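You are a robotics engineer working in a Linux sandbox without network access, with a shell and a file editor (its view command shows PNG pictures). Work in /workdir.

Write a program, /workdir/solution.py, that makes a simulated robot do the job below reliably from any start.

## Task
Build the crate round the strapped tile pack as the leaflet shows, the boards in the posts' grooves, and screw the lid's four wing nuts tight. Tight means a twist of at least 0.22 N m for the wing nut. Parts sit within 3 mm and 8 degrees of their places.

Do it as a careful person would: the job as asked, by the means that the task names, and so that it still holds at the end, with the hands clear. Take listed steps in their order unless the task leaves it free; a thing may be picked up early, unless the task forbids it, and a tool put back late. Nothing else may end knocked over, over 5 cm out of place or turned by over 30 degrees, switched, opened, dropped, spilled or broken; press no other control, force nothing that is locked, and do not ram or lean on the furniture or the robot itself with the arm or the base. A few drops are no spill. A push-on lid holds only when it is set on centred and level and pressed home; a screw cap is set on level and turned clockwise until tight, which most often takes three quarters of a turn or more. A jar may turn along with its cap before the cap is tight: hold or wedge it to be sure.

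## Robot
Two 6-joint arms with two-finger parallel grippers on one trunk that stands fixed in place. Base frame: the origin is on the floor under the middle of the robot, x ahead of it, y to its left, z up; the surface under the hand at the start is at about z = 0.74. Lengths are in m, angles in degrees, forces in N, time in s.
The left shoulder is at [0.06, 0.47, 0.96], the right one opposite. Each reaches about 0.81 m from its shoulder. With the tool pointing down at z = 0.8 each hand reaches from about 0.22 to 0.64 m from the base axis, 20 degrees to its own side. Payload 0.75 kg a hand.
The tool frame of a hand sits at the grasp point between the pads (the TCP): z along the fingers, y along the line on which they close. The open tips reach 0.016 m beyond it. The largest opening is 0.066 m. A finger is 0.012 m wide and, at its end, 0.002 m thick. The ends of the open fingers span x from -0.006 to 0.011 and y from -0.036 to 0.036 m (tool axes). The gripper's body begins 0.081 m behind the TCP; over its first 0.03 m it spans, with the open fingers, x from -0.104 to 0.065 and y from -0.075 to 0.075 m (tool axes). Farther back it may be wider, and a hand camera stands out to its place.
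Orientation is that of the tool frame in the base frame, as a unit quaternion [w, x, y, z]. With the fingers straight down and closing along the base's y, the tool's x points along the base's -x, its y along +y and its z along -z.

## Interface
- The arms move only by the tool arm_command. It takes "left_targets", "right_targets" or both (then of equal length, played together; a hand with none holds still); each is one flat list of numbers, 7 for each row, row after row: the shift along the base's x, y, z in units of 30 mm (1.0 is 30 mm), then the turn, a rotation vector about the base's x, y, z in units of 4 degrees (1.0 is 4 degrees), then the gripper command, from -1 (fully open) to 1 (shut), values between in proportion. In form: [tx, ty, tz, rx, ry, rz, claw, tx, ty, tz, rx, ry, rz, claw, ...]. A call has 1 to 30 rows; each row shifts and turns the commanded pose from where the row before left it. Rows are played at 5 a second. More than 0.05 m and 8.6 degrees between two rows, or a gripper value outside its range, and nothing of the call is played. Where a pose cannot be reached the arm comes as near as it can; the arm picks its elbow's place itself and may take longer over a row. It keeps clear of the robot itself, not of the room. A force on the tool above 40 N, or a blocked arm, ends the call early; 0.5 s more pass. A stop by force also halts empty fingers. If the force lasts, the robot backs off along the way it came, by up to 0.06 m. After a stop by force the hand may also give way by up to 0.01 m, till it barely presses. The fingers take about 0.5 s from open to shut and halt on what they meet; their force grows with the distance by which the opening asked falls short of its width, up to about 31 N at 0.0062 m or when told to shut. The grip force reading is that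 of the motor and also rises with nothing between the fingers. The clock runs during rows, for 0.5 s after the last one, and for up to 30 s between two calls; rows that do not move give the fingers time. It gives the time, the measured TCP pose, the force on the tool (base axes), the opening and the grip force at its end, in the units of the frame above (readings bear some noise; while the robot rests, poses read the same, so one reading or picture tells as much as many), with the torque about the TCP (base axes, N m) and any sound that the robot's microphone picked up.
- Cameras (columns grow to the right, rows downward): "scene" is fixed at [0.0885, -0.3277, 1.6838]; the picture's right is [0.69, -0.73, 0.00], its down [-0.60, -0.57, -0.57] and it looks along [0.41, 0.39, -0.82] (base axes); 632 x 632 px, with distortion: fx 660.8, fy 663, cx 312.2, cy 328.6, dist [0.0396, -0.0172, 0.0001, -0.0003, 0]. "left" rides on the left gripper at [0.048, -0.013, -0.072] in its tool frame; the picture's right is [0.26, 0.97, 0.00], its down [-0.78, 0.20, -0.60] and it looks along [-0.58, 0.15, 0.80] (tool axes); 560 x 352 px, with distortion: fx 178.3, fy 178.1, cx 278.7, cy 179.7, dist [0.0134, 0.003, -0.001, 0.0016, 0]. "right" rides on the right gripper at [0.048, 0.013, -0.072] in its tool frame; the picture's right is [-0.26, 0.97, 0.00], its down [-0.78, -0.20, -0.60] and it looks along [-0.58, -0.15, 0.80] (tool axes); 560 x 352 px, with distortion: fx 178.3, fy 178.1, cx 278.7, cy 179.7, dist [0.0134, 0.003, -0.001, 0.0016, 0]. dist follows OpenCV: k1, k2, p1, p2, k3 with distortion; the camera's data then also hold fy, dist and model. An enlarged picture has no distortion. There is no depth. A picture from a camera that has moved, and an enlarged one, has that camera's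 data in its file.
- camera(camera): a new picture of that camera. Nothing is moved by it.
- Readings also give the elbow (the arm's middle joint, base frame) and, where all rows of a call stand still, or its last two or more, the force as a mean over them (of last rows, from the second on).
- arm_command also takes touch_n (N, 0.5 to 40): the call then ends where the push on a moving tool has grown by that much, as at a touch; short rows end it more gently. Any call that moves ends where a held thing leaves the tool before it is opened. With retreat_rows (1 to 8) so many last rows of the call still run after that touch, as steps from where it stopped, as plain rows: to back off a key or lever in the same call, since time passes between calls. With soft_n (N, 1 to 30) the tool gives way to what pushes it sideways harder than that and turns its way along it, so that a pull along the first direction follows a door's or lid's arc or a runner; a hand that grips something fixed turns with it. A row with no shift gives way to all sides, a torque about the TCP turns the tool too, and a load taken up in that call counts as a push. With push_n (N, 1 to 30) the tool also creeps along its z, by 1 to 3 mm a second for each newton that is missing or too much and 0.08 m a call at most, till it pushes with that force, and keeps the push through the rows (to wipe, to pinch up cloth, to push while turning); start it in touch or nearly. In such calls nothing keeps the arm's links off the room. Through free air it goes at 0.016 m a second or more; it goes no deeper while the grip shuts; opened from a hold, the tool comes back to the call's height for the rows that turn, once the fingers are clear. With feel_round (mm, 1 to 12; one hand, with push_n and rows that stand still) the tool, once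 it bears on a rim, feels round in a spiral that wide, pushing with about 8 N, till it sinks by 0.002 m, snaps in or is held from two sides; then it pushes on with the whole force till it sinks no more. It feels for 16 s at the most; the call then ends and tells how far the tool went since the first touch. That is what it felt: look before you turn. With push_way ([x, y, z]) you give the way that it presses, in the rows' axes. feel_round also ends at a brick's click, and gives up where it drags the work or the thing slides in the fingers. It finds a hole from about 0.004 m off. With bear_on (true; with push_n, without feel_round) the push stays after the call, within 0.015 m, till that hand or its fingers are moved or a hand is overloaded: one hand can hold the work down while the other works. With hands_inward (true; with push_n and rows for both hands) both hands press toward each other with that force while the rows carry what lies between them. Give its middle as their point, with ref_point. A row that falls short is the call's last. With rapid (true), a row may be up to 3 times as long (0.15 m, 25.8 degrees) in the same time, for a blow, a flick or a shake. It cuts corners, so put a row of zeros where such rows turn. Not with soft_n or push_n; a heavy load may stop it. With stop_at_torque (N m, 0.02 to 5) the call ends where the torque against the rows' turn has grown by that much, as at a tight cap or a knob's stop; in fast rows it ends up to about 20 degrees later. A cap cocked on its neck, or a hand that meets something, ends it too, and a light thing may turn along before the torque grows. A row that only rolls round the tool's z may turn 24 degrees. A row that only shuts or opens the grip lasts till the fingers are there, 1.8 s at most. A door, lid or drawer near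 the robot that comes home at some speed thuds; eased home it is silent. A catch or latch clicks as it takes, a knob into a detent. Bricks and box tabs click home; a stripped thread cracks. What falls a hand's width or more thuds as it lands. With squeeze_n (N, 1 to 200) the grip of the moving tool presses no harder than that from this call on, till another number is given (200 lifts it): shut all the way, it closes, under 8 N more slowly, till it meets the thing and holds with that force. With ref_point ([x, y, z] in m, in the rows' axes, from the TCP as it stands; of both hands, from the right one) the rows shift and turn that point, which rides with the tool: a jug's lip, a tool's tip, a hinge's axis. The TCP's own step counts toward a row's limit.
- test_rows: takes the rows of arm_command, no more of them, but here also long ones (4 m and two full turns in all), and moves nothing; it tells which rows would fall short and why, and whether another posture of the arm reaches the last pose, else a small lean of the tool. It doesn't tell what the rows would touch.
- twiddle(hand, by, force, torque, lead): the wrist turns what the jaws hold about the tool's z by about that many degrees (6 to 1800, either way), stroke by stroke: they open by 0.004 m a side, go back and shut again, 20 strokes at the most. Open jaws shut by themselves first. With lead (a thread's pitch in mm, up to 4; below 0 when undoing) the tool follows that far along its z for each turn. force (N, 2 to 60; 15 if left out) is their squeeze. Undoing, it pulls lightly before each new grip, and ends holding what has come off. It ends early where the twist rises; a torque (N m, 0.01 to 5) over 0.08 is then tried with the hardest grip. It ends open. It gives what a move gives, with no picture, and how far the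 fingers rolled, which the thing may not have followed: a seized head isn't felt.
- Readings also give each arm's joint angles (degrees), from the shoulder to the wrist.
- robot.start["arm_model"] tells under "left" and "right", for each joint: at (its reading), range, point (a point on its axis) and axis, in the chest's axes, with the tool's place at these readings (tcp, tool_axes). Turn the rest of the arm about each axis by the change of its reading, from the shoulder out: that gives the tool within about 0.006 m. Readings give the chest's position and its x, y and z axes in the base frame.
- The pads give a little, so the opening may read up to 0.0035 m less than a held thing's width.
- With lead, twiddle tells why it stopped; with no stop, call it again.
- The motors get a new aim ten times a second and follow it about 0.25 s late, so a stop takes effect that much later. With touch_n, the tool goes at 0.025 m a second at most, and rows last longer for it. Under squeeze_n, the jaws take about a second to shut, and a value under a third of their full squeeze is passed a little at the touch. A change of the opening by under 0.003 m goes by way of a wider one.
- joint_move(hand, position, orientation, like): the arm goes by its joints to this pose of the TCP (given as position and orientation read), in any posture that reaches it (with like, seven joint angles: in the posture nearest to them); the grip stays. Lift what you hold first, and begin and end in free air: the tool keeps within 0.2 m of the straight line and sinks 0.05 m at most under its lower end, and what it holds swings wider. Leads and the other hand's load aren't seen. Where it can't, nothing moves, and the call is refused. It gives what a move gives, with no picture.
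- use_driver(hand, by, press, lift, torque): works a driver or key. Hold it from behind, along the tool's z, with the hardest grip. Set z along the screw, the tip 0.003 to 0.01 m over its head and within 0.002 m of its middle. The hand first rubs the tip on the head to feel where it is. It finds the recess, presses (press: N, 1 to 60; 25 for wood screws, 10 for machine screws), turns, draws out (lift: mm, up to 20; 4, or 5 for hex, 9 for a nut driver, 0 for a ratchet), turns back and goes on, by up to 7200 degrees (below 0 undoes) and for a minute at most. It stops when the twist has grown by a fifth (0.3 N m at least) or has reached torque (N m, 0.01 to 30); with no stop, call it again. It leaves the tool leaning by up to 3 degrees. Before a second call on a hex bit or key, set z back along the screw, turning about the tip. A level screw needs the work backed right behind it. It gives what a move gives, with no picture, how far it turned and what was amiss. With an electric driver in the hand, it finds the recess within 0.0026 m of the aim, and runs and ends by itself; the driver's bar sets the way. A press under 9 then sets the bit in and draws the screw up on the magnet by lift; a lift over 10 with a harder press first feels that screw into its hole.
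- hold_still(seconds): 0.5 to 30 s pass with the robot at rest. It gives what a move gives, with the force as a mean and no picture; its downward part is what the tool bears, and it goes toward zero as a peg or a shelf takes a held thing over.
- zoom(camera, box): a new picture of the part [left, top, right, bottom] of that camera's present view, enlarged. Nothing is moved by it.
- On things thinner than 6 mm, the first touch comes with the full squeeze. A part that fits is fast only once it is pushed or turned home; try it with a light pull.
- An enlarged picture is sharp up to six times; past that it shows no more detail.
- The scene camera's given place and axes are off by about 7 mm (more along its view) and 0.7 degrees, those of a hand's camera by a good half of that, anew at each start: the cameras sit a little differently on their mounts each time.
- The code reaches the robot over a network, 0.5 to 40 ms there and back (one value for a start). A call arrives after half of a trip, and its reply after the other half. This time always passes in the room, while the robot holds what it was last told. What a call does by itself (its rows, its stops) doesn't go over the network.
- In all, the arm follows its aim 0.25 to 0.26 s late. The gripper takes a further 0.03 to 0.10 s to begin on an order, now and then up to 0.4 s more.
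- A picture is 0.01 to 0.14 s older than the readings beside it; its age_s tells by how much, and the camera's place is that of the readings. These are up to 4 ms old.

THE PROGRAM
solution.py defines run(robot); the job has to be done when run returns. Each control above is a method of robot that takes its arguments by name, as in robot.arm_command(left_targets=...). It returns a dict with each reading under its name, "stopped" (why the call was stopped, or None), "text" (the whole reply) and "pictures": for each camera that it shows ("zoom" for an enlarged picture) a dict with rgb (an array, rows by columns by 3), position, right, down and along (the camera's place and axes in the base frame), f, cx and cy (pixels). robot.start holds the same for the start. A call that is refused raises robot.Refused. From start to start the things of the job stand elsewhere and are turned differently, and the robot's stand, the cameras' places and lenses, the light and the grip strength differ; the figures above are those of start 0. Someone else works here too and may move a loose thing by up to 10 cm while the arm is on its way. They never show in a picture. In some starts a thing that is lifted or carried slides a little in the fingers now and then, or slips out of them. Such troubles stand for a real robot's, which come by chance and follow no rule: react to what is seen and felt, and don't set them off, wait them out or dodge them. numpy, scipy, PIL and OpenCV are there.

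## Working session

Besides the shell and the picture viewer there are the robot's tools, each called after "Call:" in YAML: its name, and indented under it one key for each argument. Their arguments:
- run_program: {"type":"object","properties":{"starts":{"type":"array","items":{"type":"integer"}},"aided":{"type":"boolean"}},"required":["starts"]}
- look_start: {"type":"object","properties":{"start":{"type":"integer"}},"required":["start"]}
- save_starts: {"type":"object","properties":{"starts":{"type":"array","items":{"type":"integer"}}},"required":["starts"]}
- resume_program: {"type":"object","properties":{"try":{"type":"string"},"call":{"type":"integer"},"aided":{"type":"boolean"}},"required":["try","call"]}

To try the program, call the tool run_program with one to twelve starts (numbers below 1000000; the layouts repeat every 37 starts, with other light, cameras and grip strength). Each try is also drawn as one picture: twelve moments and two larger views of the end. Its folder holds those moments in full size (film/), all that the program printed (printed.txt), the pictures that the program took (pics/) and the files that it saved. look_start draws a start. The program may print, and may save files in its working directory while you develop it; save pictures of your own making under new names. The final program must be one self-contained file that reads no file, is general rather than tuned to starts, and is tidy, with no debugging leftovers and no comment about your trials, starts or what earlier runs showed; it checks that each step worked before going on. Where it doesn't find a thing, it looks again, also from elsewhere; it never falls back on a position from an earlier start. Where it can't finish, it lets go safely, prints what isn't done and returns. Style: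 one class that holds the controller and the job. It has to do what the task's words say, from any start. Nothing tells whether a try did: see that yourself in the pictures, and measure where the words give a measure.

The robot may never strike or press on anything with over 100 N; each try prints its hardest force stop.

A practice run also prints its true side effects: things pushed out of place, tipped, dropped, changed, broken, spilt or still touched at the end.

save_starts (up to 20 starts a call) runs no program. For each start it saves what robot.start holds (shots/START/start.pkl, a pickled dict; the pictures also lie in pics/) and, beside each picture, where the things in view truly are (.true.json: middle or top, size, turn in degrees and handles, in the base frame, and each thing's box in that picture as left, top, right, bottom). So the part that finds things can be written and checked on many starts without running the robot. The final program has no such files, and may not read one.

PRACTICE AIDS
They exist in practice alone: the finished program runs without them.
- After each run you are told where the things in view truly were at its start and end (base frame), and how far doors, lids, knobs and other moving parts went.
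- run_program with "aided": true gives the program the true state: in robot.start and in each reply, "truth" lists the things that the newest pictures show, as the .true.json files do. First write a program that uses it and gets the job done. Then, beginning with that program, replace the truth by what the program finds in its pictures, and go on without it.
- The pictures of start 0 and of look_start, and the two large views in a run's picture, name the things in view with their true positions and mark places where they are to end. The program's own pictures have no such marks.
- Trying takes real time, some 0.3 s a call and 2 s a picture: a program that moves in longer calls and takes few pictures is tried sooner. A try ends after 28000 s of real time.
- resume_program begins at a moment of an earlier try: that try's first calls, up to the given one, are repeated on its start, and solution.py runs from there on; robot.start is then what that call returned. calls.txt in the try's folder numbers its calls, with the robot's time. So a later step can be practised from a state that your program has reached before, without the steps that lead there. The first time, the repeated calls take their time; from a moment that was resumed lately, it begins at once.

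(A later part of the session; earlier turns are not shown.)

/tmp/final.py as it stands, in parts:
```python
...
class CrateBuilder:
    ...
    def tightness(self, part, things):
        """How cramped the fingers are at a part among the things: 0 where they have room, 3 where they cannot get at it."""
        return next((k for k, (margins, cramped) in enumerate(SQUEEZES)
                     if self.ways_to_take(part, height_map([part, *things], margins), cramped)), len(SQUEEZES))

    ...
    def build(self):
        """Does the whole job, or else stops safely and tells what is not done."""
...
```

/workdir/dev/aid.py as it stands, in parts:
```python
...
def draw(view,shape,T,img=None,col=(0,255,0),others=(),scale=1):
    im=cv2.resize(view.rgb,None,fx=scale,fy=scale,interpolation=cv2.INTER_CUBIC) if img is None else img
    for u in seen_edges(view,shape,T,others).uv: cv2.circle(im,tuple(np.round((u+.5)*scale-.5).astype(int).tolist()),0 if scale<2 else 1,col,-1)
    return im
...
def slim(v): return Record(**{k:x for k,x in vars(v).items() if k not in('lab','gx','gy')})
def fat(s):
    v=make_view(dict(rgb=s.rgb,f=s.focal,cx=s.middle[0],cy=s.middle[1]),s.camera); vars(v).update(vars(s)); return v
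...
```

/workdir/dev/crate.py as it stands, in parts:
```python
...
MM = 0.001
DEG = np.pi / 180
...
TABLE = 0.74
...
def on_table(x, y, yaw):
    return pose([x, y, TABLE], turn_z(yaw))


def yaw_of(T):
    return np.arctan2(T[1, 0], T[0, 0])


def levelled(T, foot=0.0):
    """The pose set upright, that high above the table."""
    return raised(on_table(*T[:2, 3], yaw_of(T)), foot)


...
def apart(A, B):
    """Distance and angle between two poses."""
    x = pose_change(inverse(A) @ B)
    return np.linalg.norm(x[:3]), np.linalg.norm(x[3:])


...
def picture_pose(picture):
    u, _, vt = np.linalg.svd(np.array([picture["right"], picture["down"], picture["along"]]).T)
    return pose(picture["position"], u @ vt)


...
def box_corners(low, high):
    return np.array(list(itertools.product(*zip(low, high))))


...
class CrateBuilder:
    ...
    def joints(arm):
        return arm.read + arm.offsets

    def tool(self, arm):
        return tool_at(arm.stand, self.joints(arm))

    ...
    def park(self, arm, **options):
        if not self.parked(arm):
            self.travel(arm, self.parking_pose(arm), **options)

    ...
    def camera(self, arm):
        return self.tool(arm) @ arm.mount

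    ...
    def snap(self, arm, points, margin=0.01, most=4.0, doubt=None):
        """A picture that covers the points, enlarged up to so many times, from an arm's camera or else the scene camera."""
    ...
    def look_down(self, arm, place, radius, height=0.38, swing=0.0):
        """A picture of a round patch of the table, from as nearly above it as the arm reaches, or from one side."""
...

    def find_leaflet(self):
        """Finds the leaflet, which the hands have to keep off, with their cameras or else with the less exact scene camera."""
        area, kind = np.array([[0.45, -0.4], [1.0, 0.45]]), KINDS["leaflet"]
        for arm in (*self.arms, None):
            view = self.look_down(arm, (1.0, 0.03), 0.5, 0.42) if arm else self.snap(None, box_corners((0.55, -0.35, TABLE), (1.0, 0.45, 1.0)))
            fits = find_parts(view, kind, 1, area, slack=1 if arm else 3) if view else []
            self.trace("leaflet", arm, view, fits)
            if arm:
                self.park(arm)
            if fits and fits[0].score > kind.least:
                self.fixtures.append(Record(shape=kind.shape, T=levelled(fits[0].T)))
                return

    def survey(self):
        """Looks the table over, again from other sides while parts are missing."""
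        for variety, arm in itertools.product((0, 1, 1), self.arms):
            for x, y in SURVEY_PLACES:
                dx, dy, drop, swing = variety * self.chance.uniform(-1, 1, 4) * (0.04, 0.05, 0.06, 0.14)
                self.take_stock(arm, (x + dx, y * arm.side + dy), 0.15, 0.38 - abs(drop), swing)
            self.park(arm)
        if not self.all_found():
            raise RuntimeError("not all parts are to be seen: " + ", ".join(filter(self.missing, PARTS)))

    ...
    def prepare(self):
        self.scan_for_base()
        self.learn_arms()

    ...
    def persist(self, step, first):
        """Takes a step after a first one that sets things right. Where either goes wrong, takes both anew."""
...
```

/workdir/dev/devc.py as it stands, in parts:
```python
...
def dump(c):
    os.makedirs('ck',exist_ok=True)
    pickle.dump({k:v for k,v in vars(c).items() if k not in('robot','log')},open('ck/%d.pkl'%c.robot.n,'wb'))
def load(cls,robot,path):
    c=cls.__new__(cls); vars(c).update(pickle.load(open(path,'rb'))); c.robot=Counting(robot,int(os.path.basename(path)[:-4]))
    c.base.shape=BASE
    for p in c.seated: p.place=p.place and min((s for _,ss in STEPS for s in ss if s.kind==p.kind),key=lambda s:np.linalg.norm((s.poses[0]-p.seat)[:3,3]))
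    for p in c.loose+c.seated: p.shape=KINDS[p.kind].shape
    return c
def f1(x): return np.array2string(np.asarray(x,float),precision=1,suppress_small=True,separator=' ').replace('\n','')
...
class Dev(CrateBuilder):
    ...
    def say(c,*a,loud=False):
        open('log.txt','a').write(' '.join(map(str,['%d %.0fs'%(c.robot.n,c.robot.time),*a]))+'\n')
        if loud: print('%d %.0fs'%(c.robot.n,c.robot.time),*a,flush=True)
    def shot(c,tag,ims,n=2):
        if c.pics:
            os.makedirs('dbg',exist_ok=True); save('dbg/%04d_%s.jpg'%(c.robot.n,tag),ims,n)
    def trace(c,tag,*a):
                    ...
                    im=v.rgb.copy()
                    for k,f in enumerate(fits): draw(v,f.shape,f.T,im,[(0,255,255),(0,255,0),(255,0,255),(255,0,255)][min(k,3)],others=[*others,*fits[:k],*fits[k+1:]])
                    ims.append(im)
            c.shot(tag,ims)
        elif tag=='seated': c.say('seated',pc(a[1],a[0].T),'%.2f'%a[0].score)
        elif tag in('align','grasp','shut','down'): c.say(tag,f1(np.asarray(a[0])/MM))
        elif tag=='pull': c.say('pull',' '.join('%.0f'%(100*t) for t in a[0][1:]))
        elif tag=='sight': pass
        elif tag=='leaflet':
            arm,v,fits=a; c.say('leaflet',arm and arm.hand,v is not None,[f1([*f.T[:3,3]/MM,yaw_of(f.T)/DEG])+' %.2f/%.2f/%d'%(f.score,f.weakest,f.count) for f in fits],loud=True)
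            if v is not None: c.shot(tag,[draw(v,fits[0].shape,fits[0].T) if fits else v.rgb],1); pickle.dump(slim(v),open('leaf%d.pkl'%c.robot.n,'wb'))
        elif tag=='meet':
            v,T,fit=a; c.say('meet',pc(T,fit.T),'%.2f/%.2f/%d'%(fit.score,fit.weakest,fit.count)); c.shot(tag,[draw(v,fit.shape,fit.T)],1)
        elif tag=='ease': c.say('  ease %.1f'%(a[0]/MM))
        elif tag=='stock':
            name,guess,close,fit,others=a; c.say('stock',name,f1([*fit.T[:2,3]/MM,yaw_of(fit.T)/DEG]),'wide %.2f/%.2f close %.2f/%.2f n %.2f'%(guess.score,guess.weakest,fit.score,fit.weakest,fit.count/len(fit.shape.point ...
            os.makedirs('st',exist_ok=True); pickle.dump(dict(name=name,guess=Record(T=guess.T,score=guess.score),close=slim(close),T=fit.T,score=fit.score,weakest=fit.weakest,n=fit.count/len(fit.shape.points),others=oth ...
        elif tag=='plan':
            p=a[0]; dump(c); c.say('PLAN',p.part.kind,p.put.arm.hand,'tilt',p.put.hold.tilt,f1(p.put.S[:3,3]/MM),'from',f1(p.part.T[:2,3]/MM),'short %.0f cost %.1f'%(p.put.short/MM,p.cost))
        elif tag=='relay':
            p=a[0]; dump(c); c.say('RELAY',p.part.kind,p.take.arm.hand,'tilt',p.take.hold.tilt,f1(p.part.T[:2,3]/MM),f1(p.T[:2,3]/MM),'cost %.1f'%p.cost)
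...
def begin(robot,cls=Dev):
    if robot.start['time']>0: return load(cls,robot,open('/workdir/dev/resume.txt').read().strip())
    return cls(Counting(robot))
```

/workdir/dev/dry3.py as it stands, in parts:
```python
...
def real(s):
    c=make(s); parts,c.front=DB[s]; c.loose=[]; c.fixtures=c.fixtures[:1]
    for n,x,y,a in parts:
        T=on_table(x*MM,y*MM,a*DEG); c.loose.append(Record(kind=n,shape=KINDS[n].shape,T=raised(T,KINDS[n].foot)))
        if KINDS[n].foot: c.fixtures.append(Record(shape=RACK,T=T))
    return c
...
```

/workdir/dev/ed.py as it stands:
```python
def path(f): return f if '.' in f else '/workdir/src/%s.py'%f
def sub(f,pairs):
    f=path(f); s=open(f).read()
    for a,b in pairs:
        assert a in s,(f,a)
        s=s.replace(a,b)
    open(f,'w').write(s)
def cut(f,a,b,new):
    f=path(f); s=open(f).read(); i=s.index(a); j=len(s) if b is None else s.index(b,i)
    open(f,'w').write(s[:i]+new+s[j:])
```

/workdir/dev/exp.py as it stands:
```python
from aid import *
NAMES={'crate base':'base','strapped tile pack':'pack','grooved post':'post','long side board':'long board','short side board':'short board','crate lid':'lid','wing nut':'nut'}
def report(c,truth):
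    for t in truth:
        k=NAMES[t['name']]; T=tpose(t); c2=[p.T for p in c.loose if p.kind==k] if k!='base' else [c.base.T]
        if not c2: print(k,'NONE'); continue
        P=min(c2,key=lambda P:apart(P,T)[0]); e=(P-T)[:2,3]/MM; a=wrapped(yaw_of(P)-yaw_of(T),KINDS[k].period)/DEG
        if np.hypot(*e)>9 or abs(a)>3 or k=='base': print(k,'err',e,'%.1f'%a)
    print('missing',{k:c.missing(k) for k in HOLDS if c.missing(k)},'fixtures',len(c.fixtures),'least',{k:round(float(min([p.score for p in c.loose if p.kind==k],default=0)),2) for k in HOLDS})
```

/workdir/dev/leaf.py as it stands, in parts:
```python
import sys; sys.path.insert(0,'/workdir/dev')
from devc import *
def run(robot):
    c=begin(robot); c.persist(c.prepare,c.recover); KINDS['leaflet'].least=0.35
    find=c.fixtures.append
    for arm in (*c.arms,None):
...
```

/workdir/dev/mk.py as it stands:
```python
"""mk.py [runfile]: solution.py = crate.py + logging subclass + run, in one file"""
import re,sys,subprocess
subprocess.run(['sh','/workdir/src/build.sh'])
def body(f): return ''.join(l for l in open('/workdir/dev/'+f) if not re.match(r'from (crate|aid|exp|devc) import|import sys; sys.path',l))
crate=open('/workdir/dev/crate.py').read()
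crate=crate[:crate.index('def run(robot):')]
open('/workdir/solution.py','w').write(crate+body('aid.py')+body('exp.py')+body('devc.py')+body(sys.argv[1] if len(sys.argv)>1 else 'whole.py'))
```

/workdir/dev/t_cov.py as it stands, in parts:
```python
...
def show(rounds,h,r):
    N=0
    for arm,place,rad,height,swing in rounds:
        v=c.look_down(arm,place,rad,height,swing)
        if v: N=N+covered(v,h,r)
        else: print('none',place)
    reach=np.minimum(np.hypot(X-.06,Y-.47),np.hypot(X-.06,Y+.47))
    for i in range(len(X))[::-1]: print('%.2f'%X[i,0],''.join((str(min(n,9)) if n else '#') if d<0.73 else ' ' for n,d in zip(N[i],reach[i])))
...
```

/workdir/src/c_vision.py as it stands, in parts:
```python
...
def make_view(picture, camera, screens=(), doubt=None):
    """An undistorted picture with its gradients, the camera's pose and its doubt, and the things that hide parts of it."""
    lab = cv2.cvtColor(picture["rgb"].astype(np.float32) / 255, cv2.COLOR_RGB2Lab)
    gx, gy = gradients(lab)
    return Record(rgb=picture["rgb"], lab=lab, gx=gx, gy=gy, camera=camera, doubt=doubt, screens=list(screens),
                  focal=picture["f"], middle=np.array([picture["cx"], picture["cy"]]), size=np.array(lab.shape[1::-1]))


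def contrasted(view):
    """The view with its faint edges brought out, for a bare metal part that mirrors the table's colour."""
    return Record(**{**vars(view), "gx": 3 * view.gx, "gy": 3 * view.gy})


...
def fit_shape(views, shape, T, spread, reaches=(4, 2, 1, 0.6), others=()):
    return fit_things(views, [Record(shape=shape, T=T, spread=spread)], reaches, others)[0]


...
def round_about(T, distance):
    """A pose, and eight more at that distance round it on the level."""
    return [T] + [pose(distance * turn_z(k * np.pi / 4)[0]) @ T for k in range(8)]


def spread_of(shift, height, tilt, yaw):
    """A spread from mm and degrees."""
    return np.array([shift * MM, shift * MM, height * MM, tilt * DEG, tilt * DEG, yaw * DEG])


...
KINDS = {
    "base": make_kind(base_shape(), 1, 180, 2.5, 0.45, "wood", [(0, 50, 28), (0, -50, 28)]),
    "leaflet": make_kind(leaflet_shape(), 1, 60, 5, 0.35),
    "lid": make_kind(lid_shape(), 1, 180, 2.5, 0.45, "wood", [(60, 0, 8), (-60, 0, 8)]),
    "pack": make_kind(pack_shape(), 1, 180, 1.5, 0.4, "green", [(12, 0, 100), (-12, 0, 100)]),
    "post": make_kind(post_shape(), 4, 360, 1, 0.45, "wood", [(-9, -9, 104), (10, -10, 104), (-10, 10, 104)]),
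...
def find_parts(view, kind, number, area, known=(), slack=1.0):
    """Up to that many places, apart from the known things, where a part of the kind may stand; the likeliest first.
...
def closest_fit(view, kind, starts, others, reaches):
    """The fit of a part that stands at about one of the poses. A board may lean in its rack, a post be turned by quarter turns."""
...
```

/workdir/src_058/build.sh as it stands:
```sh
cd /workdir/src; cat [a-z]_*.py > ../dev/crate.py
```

View /tmp/a.png

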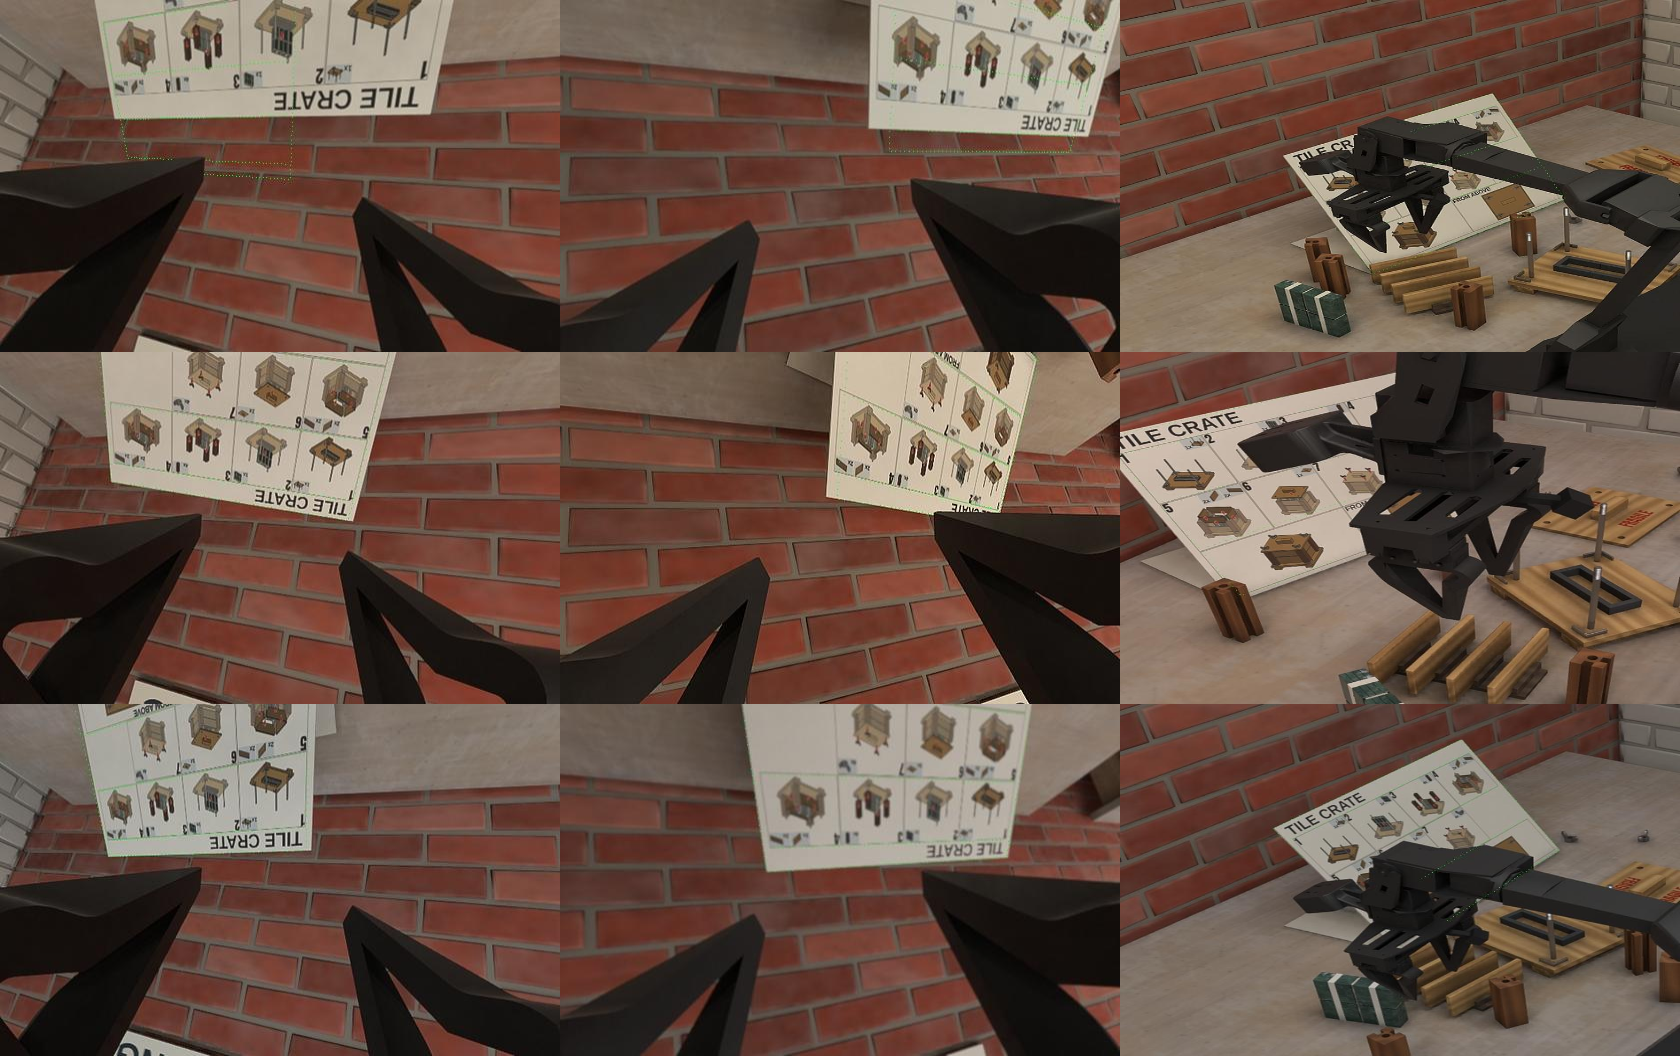

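```bash
cd /workdir/dev; python3 - <<'E'
from ed import *
cut('f_look','    def find_leaflet(self):','    def survey(self):','''    def find_leaflet(self):
        """Finds the leaflet, which the hands have to keep off. The scene camera is not exact enough for more than a guess."""
        area, kind, views = np.array([[0.45, -0.4], [1.0, 0.45]]), KINDS["leaflet"], []
        scene = self.snap(None, box_corners((0.55, -0.35, TABLE), (1.0, 0.45, 1.0)))
        for arm in self.arms:
            views += filter(None, [self.look_down(arm, (0.8, 0.03), 0.5, 0.42)])
            self.park(arm)
        guesses = [fit for view in [scene, *views] for fit in find_parts(view, kind, 1, area, slack=3)]
        fits = [fit_shape(views, kind.shape, T, spread_of(20, 5, 0.5, 4), (20, 10, 5, 3))
                for guess in guesses for T in round_about(levelled(guess.T), 25 * MM)]
        self.trace("leaflet", scene, views, guesses, fits)
        found = [fit for fit in fits if fit.count > 250 and fit.score > 0.45] or guesses
        if found:
            self.fixtures.append(Record(shape=kind.shape, T=levelled(max(found, key=lambda fit: fit.score).T)))

''')
cut('/workdir/dev/devc.py',"        elif tag=='leaflet':","        elif tag=='meet':",'''        elif tag=='leaflet':
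            scene,views,guesses,fits=a; show=lambda f:f1([*f.T[:3,3]/MM,yaw_of(f.T)/DEG])+' %.2f/%d'%(f.score,f.count); best=max(fits,key=lambda f:f.score)
            c.say('leaflet',*map(show,guesses),'=>',show(best),'next other %.2f'%max([0]+[f.score for f in fits if apart(f.T,best.T)[0]>0.015]),loud=True)
            if len(views): c.shot(tag,[draw(v,best.shape,best.T) for v in views]); pickle.dump([slim(v) for v in [scene,*views]],open('leaf.pkl','wb'))
''')
open('leaf.py','w').write('''import sys; sys.path.insert(0,'/workdir/dev')
from devc import *
def run(robot):
    c=begin(robot); c.persist(c.prepare,c.recover); c.find_leaflet()
''')
E
python3 mk.py leaf.py; python3 - <<'E'
from dry3 import *
for s in (261, 234, 141, 112, 216, 124, 251, 147, 188, 236):
    vs=[fat(pickle.load(open(f,'rb'))) for f in sorted(glob.glob('/workdir/runs/060_start%d/leaf*.pkl'%s))]
    c=real(2); c.fixtures=c.fixtures[:1]; c.pics=False; c.snap=lambda *a:vs[2]; c.look_down=lambda arm,*a:vs[arm is c.arms[1]]; c.park=lambda a:None
    t=time.time(); print(s,end=' '); c.find_leaflet(); print('   ',f1(c.fixtures[1].T[:2,3]/MM),'%.1fs'%(time.time()-t))
c=real(2); c.__class__=Dry2; c.out=[]; c.minq=99; c.minroom=1; c.prepare(); c.snap=lambda arm,*a,**k: (c.camera(arm)[:3,3],c.tool(arm)[:3,3],c.joints(arm)/DEG)
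for arm in c.arms: print(c.look_down(arm,(0.8,0.03),0.5,0.42)); c.park(arm)
E
```

```text
261 0 0s leaflet [642.4 -45.  746.6   4.9] 0.67/255 [663.4 -23.3 745.7   5.7] 0.68/233 [663.9 -14.1 746.9   5.2] 0.67/221 => [662.  -14.2 747.3   4.8] 0.61/449 next other 0.41
    [662.  -14.2] 0.8s
234 0 0s leaflet [701.1  74.7 747.4 -10.9] 0.34/146 [676.7  91.1 742.9 -12.2] 0.65/223 [683.  129.6 740.3 -15.9] 0.55/221 => [675.5 100.3 744.8 -13.7] 0.73/439 next other 0.24
    [675.5 100.3] 0.8s
141 0 0s leaflet [780.5  20.8 745.9   1.5] 0.63/231 [755.2  23.9 745.8   2.4] 0.72/266 [753.8  25.6 745.8   2.3] 0.71/256 => [754.2  24.8 746.1   2.4] 0.66/524 next other 0.29
    [754.2  24.8] 0.9s
112 0 0s leaflet [580.3 101.7 740.7  -0.1] 0.58/210 [770.5 -70.  745.7  -1.5] 0.37/273 [642.2 164.3 738.    2.3] 0.40/235 => [585.7 118.8 745.5  -0. ] 0.80/346 next other 0.61
    [585.7 118.8] 0.8s
216 0 0s leaflet [676.  -90.3 740.7  -2.3] 0.64/220 [664.9 -52.2 745.9  -1.6] 0.70/190 [665.7 -49.9 744.5  -1.6] 0.80/221 => [664.5 -51.3 745.8  -1.6] 0.69/408 next other 0.49
    [664.5 -51.3] 0.8s
124 0 0s leaflet [631.9 204.7 750.4 -11.4] 0.80/278 [645.7 205.3 750.1 -11.6] 0.63/197 [653.7 209.6 742.3 -12. ] 0.76/244 => [653.3 209.3 742.9 -12. ] 0.61/440 next other 0.53
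    [653.3 209.3] 0.8s
251 0 0s leaflet [ 687.3 -139.5  751.1    0.9] 0.71/316 [ 666.5 -152.4  746.5    2.6] 0.77/249 [ 665.6 -152.3  744.2    2.9] 0.84/201 => [ 664.  -152.   745.1    2.7] 0.64/446 next other 0.35
    [ 664. -152.] 0.8s
147 0 0s leaflet [752.5   7.9 737.7  13.1] 0.87/328 [777.2  19.2 745.5  13.3] 0.65/274 [776.8  20.  746.1  13.2] 0.71/302 => [776.8  19.7 746.1  13.4] 0.66/573 next other 0.29
    [776.8  19.7] 0.9s
188 0 0s leaflet [764.9  88.1 745.1  -5.8] 0.80/302 [750.2  95.3 745.7  -5.4] 0.61/274 [749.7  96.8 745.1  -5.4] 0.71/266 => [749.   96.1 746.2  -5.6] 0.64/537 next other 0.26
    [749.   96.1] 0.9s
236 0 0s leaflet [697.6 213.5 743.9 -10.6] 0.78/290 [721.2 226.1 745.5 -11. ] 0.74/261 [723.4 227.2 747.  -10.9] 0.65/252 => [720.7 225.9 745.8 -11. ] 0.62/512 next other 0.42
    [720.7 225.9] 0.8s
(array([0.47, 0.22, 1.19]), array([0.55, 0.19, 1.16]), array([-29.18,  23.62,  44.41,  -0.86,  78.84,   1.47]))
(array([ 0.45, -0.21,  1.19]), array([ 0.53, -0.17,  1.16]), array([32.47, 18.96, 52.15,  0.97, 72.9 , -1.56]))
```

Call:
run_program:
  starts: [112,124,251]

```text
start 112: the program ran to its end; ended at 85 s after 52 calls; force stops 0; side effects: none; picture: runs/061_start112/film.png
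truly, at the start (base frame, m): crate base middle [0.324, 0.136, 0.815], turned -166.0 degrees; strapped tile pack middle [0.514, 0.493, 0.79], turned 8.0 degrees; grooved post middle [0.636, 0.379, 0.792], turned 47.0 degrees; grooved post middle [0.483, 0.117, 0.792], turned -117.0 degrees; grooved post middle [0.575, 0.407, 0.792], turned 120.0 degrees; grooved post middle [0.36, 0.355, 0.792], turned 12.0 degrees; long side board middle [0.424, 0.331, 0.774], turned -110.0 degrees; long side board middle [0.462, 0.317, 0.774], turned -110.0 degrees; long side board middle [0.499, 0.304, 0.774], turned -110.0 degrees; long side board middle [0.537, 0.29, 0.774], turned -110.0 degrees; short side board middle [0.272, -0.179, 0.774], turned -12.0 degrees; short side board middle [0.28, -0.139, 0.774], turned -12.0 degrees; short side board middle [0.288, -0.1, 0.774], turned -12.0 degrees; short side board middle [0.296, -0.061, 0.774], turned -12.0 degrees; crate lid middle [0.579, -0.32, 0.756], turned -8.0 degrees; wing nut middle [0.513, -0.177, 0.75], turned 19.0 degrees
truly, at the end (base frame, m): crate base middle [0.324, 0.136, 0.815], turned -166.0 degrees; strapped tile pack middle [0.514, 0.493, 0.79], turned 8.0 degrees; grooved post middle [0.636, 0.379, 0.792], turned 47.0 degrees; grooved post middle [0.483, 0.117, 0.792], turned -117.0 degrees; grooved post middle [0.575, 0.407, 0.792], turned 120.0 degrees; grooved post middle [0.36, 0.355, 0.792], turned 12.0 degrees; long side board middle [0.424, 0.331, 0.774], turned -110.0 degrees; long side board middle [0.462, 0.317, 0.774], turned -110.0 degrees; long side board middle [0.499, 0.304, 0.774], turned -110.0 degrees; long side board middle [0.537, 0.29, 0.774], turned -110.0 degrees; short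 side board middle [0.272, -0.179, 0.774], turned -12.0 degrees; short side board middle [0.28, -0.139, 0.774], turned -12.0 degrees; short side board middle [0.288, -0.1, 0.774], turned -12.0 degrees; short side board middle [0.296, -0.061, 0.774], turned -12.0 degrees; crate lid middle [0.579, -0.32, 0.756], turned -8.0 degrees; wing nut middle [0.513, -0.177, 0.75], turned 19.0 degrees
52 85s leaflet [580.2 101.5 740.7  -0.1] 0.57/210 [586.8 118.7 745.6  -0. ] 0.65/230 [586.8 118.4 744.2  -0. ] 0.66/229 => [586.5 118.7 745.4  -0.1] 0.64/459 next other 0.40

start 124: the program ran to its end; ended at 91 s after 53 calls; force stops 0; side effects: none; picture: runs/061_start124/film.png
truly, at the start (base frame, m): crate base middle [0.329, 0.063, 0.815], turned -2.0 degrees; strapped tile pack middle [0.473, 0.458, 0.79], turned 27.0 degrees; grooved post middle [0.271, 0.513, 0.792], turned 171.0 degrees; grooved post middle [0.544, 0.117, 0.792], turned -75.0 degrees; grooved post middle [0.603, 0.518, 0.792], turned -11.0 degrees; grooved post middle [0.337, 0.328, 0.792], turned 61.0 degrees; long side board middle [0.416, 0.316, 0.774], turned -89.0 degrees; long side board middle [0.456, 0.317, 0.774], turned -89.0 degrees; long side board middle [0.496, 0.318, 0.774], turned -89.0 degrees; long side board middle [0.536, 0.319, 0.774], turned -89.0 degrees; short side board middle [0.291, -0.231, 0.774], turned 4.0 degrees; short side board middle [0.288, -0.191, 0.774], turned 4.0 degrees; short side board middle [0.286, -0.151, 0.774], turned 4.0 degrees; short side board middle [0.283, -0.111, 0.774], turned 4.0 degrees; crate lid middle [0.482, -0.165, 0.756], turned -95.0 degrees; wing nut middle [0.602, -0.218, 0.75], turned -70.0 degrees
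truly, at the end (base frame, m): crate base middle [0.329, 0.063, 0.815], turned -2.0 degrees; strapped tile pack middle [0.473, 0.458, 0.79], turned 27.0 degrees; grooved post middle [0.271, 0.513, 0.792], turned 171.0 degrees; grooved post middle [0.544, 0.117, 0.792], turned -75.0 degrees; grooved post middle [0.603, 0.518, 0.792], turned -11.0 degrees; grooved post middle [0.337, 0.328, 0.792], turned 61.0 degrees; long side board middle [0.416, 0.316, 0.774], turned -89.0 degrees; long side board middle [0.456, 0.317, 0.774], turned -89.0 degrees; long side board middle [0.496, 0.318, 0.774], turned -89.0 degrees; long side board middle [0.536, 0.319, 0.774], turned -89.0 degrees; short side board middle [0.291, -0.231, 0.774], turned 4.0 degrees; short side board middle [0.288, -0.191, 0.774], turned 4.0 degrees; short side board middle [0.286, -0.151, 0.774], turned 4.0 degrees; short side board middle [0.283, -0.111, 0.774], turned 4.0 degrees; crate lid middle [0.482, -0.165, 0.756], turned -95.0 degrees; wing nut middle [0.269, -0.342, 0.75], turned 79.0 degrees
53 91s leaflet [631.7 203.7 750.3 -11.4] 0.80/281 [653.9 210.  746.3 -12.3] 0.71/275 [656.2 212.9 745.9 -11.9] 0.65/258 => [654.7 209.6 746.2 -12.1] 0.66/530 next other 0.30

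start 251: the program ran to its end; ended at 84 s after 50 calls; force stops 0; side effects: none; picture: runs/061_start251/film.png
truly, at the start (base frame, m): crate base middle [0.328, -0.117, 0.815], turned 73.0 degrees; strapped tile pack middle [0.459, 0.303, 0.79], turned 8.0 degrees; grooved post middle [0.354, 0.328, 0.792], turned 0.0 degrees; grooved post middle [0.223, 0.165, 0.792], turned -106.0 degrees; grooved post middle [0.383, 0.25, 0.792], turned -169.0 degrees; grooved post middle [0.476, -0.002, 0.792], turned -156.0 degrees; long side board middle [0.299, 0.107, 0.774], turned -81.0 degrees; long side board middle [0.339, 0.113, 0.774], turned -81.0 degrees; long side board middle [0.378, 0.119, 0.774], turned -81.0 degrees; long side board middle [0.418, 0.126, 0.774], turned -81.0 degrees; short side board middle [0.395, -0.408, 0.774], turned 19.0 degrees; short side board middle [0.382, -0.37, 0.774], turned 19.0 degrees; short side board middle [0.369, -0.332, 0.774], turned 19.0 degrees; short side board middle [0.356, -0.294, 0.774], turned 19.0 degrees; crate lid middle [0.576, -0.496, 0.756], turned 88.0 degrees; wing nut middle [0.595, -0.256, 0.75], turned 103.0 degrees
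truly, at the end (base frame, m): crate base middle [0.328, -0.117, 0.815], turned 73.0 degrees; strapped tile pack middle [0.459, 0.303, 0.79], turned 8.0 degrees; grooved post middle [0.354, 0.328, 0.792], turned 0.0 degrees; grooved post middle [0.223, 0.165, 0.792], turned -106.0 degrees; grooved post middle [0.383, 0.25, 0.792], turned -169.0 degrees; grooved post middle [0.476, -0.002, 0.792], turned -156.0 degrees; long side board middle [0.299, 0.107, 0.774], turned -81.0 degrees; long side board middle [0.339, 0.113, 0.774], turned -81.0 degrees; long side board middle [0.378, 0.119, 0.774], turned -81.0 degrees; long side board middle [0.418, 0.126, 0.774], turned -81.0 degrees; short side board middle [0.395, -0.408, 0.774], turned 19.0 degrees; short side board middle [0.382, -0.37, 0.774], turned 19.0 degrees; short side board middle [0.369, -0.332, 0.774], turned 19.0 degrees; short side board middle [0.356, -0.294, 0.774], turned 19.0 degrees; crate lid middle [0.576, -0.496, 0.756], turned 88.0 degrees; wing nut middle [0.595, -0.256, 0.75], turned 103.0 degrees
50 84s leaflet [ 687.3 -139.6  751.1    0.9] 0.71/316 [ 665.7 -152.8  746.1    2.7] 0.73/249 [ 664.4 -151.2  744.1    2.6] 0.67/291 => [ 665.4 -151.8  744.2    2.8] 0.62/541 next other 0.31
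```

```bash
cd /workdir/dev; cat > /tmp/tneg.py <<'E'
import sys; sys.path.insert(0,'/workdir/dev')
from dry3 import *
import json
from PIL import Image
K=KINDS['nut']
def one(r):
    rng=np.random.default_rng(0); out=[]
    for f in glob.glob(r+'/pics/*_zoom.json'):
        d=json.load(open(f))
        if 0.80<d['position'][2]<0.885 and d['along'][2]<-0.6 and d['f']>300 and len(out)<24:
            d['rgb']=np.array(Image.open(f[:-4]+'png').convert('RGB')); v=make_view(d,picture_pose(d))
            for u in (0.18,0.82):
                ray=v.camera[:3,:3]@np.r_[(v.size*[u,0.25]-v.middle)/v.focal,1]; p=v.camera[:3,3]+ray*(0.75-v.camera[2,3])/ray[2]
                a,b=(closest_fit(w,K,round_about(on_table(*p[:2],0.3),5*MM),[],(5,2.5,1.2,0.6)) for w in (v,contrasted(v)))
                out.append((a.score>0.12 and a.weakest>0.08 or a.score>0.24,b.score>0.3 and b.weakest>0.15,b.score,b.weakest))
    out=np.array(out).reshape(-1,4)
    return r[-12:],len(out),'old false %d new false %d'%(out[:,0].sum(),out[:,1].sum()),'max %.2f/%.2f'%(out[:,2].max(initial=0),out[:,3].max(initial=0))
if __name__=='__main__':
    import multiprocessing as mp
    with mp.Pool(2) as p:
        for o in p.imap(one,sorted(glob.glob('/workdir/runs/05[78]_*'))): print(*o)
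E
time python3 /tmp/tneg.py
```

```text
057_start223 24 old false 0 new false 0 max 0.11/0.02
057_start229 24 old false 0 new false 0 max 0.10/0.02
057_start231 24 old false 0 new false 0 max 0.09/0.02
057_start233 24 old false 0 new false 0 max 0.10/0.02
057_start234 24 old false 0 new false 0 max 0.10/0.02
057_start236 24 old false 0 new false 0 max 0.15/0.03
057_start237 24 old false 0 new false 0 max 0.09/0.02
057_start239 24 old false 0 new false 0 max 0.13/0.04
057_start247 24 old false 0 new false 0 max 0.08/0.02
057_start248 18 old false 0 new false 0 max 0.07/0.02
057_start251 24 old false 0 new false 0 max 0.14/0.03
057_start252 22 old false 0 new false 0 max 0.06/0.02
058_start259 24 old false 0 new false 0 max 0.08/0.03
058_start261 24 old false 0 new false 0 max 0.07/0.02
058_start262 24 old false 0 new false 0 max 0.15/0.04
058_start263 24 old false 0 new false 0 max 0.09/0.02
058_start272 16 old false 0 new false 0 max 0.06/0.02
058_start275 24 old false 0 new false 0 max 0.13/0.04
058_start277 24 old false 0 new false 0 max 0.16/0.02
058_start278 24 old false 0 new false 0 max 0.13/0.02
058_start279 24 old false 0 new false 0 max 0.10/0.02
058_start280 24 old false 0 new false 0 max 0.10/0.02
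058_start281 24 old false 0 new false 0 max 0.07/0.02
058_start289 22 old false 0 new false 0 max 0.07/0.03
real	0m26.733s
user	0m41.989s
sys	0m0.763s
```

```bash
cd /workdir/dev; cat > /tmp/dryleaf.py <<'E'
import sys; sys.path.insert(0,'/workdir/dev')
from dry3 import *
L={0:(708,14,5),1:(587,119,0),2:(662,-14,5),3:(749,96,-5.6),4:(754,15,-4.4),5:(746,-74,-3.4),6:(680,-104,0.3),7:(638,64,1),8:(663,78,1.4),9:(663,14,-10),10:(620,5,-1.6),11:(701,35,-3.4),12:(675,100,-14),13:(654,209,-12),14:(721,224,-11),15:(708,4,6.7),17:(644,-126,3.8),19:(641,84,-1),20:(681,8,0.4),21:(703,-22,2),22:(724,60,1.6),23:(637,3,11.5),24:(660,133,1.3),26:(711,-42,-10.4),27:(682,-87,6),28:(700,-22,-7),29:(665,-152,2.8),30:(754,25,2.4),31:(665,-51,-1.6),33:(667,82,-1.8),34:(709,50,10.4),35:(666,76,-9.4),36:(777,20,13.4)}
def one(s):
    rng=np.random.default_rng(s); c=real(s); c.__class__=Dry2; c.out=[]; c.minq=99; c.minroom=1; c.rng=rng; c.victim=None; c.find_leaflet=lambda:None
    x,y,a=L[s]; c.fixtures.append(Record(shape=KINDS['leaflet'].shape,T=on_table(x*MM,y*MM,a*DEG)))
    tight=[(p.kind,k) for p in c.loose for k in [c.tightness(p,c.fixtures[:1]+c.fixtures[-1:])] if k] if 1 else 0
    import io,contextlib
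    with contextlib.redirect_stdout(io.StringIO()): c.build()
    return '%d n%d %s %s'%(s,len(c.seated),tight,' '.join(dict.fromkeys(o for o in c.out if 'TROUBLE' in o))[-200:])
if __name__=='__main__':
    import multiprocessing as mp
    with mp.Pool(2) as p:
        for o in p.imap(one,sorted(L)): print(o,flush=True)
E
time python3 /tmp/dryleaf.py; python3 final.py; cd ..; diff final_058.py solution.py
```

```text
0 n18 [] 
1 n18 [] 
2 n18 [] 
3 n18 [] 
4 n18 [] 
5 n18 [] 
6 n18 [] 
7 n18 [] 
8 n18 [] 
9 n18 [] 
10 n18 [] 
11 n18 [] 
12 n18 [] 
13 n18 [] 
14 n18 [] 
15 n18 [] 
17 n18 [] 
19 n18 [] 
20 n18 [] 
21 n18 [] 
22 n18 [] 
23 n18 [] 
24 n18 [] 
26 n18 [] 
27 n18 [] 
28 n18 [] 
29 n18 [] 
30 n18 [] 
31 n18 [] 
33 n18 [] 
34 n18 [] 
35 n18 [] 
36 n18 [] 
2256 lines; longest 139
351a352,356
> def contrasted(view):
>     """The view with its faint edges brought out, for a bare metal part that mirrors the table's colour."""
>     return Record(**{**vars(view), "gx": 3 * view.gx, "gy": 3 * view.gy})
> 
> 
1368a1374,1387
>     def find_leaflet(self):
>         """Finds the leaflet, which the hands have to keep off. The scene camera is not exact enough for more than a guess."""
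>         area, kind, views = np.array([[0.45, -0.4], [1.0, 0.45]]), KINDS["leaflet"], []
>         scene = self.snap(None, box_corners((0.55, -0.35, TABLE), (1.0, 0.45, 1.0)))
>         for arm in self.arms:
>             views += filter(None, [self.look_down(arm, (0.8, 0.03), 0.5, 0.42)])
>             self.park(arm)
>         guesses = [fit for view in [scene, *views] for fit in find_parts(view, kind, 1, area, slack=3)]
>         fits = [fit_shape(views, kind.shape, T, spread_of(20, 5, 0.5, 4), (20, 10, 5, 3))
>                 for guess in guesses for T in round_about(levelled(guess.T), 25 * MM)]
>         found = [fit for fit in fits if fit.count > 250 and fit.score > 0.45] or guesses
>         if found:
>             self.fixtures.append(Record(shape=kind.shape, T=levelled(max(found, key=lambda fit: fit.score).T)))
> 
1371,1374d1389
<         if len(self.fixtures) == 1:
<             view = self.snap(None, box_corners((0.55, -0.35, TABLE), (1.0, 0.45, 1.0)))
<             leaflets = find_parts(view, KINDS["leaflet"], 1, np.array([[0.45, -0.4], [1.0, 0.45]]), slack=3)
<             self.fixtures += [Record(shape=fit.shape, T=levelled(fit.T)) for fit in leaflets]
1532a1548,1550
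>         if part.kind == "nut" and fit.score < kind.least:
>             pale = closest_fit(contrasted(view), kind, round_about(part.T, 5 * MM), others, (5, 2.5, 1.2, 0.6))
>             fit = pale if pale.score > kind.least and pale.weakest > 0.15 else fit
2218c2236
<             for step in (self.prepare, self.survey, self.find_front, self.bring_base):
---
>             for step in (self.prepare, self.find_leaflet, self.survey, self.find_front, self.bring_base):
real	3m10.202s
user	6m9.302s
sys	0m1.729s
```

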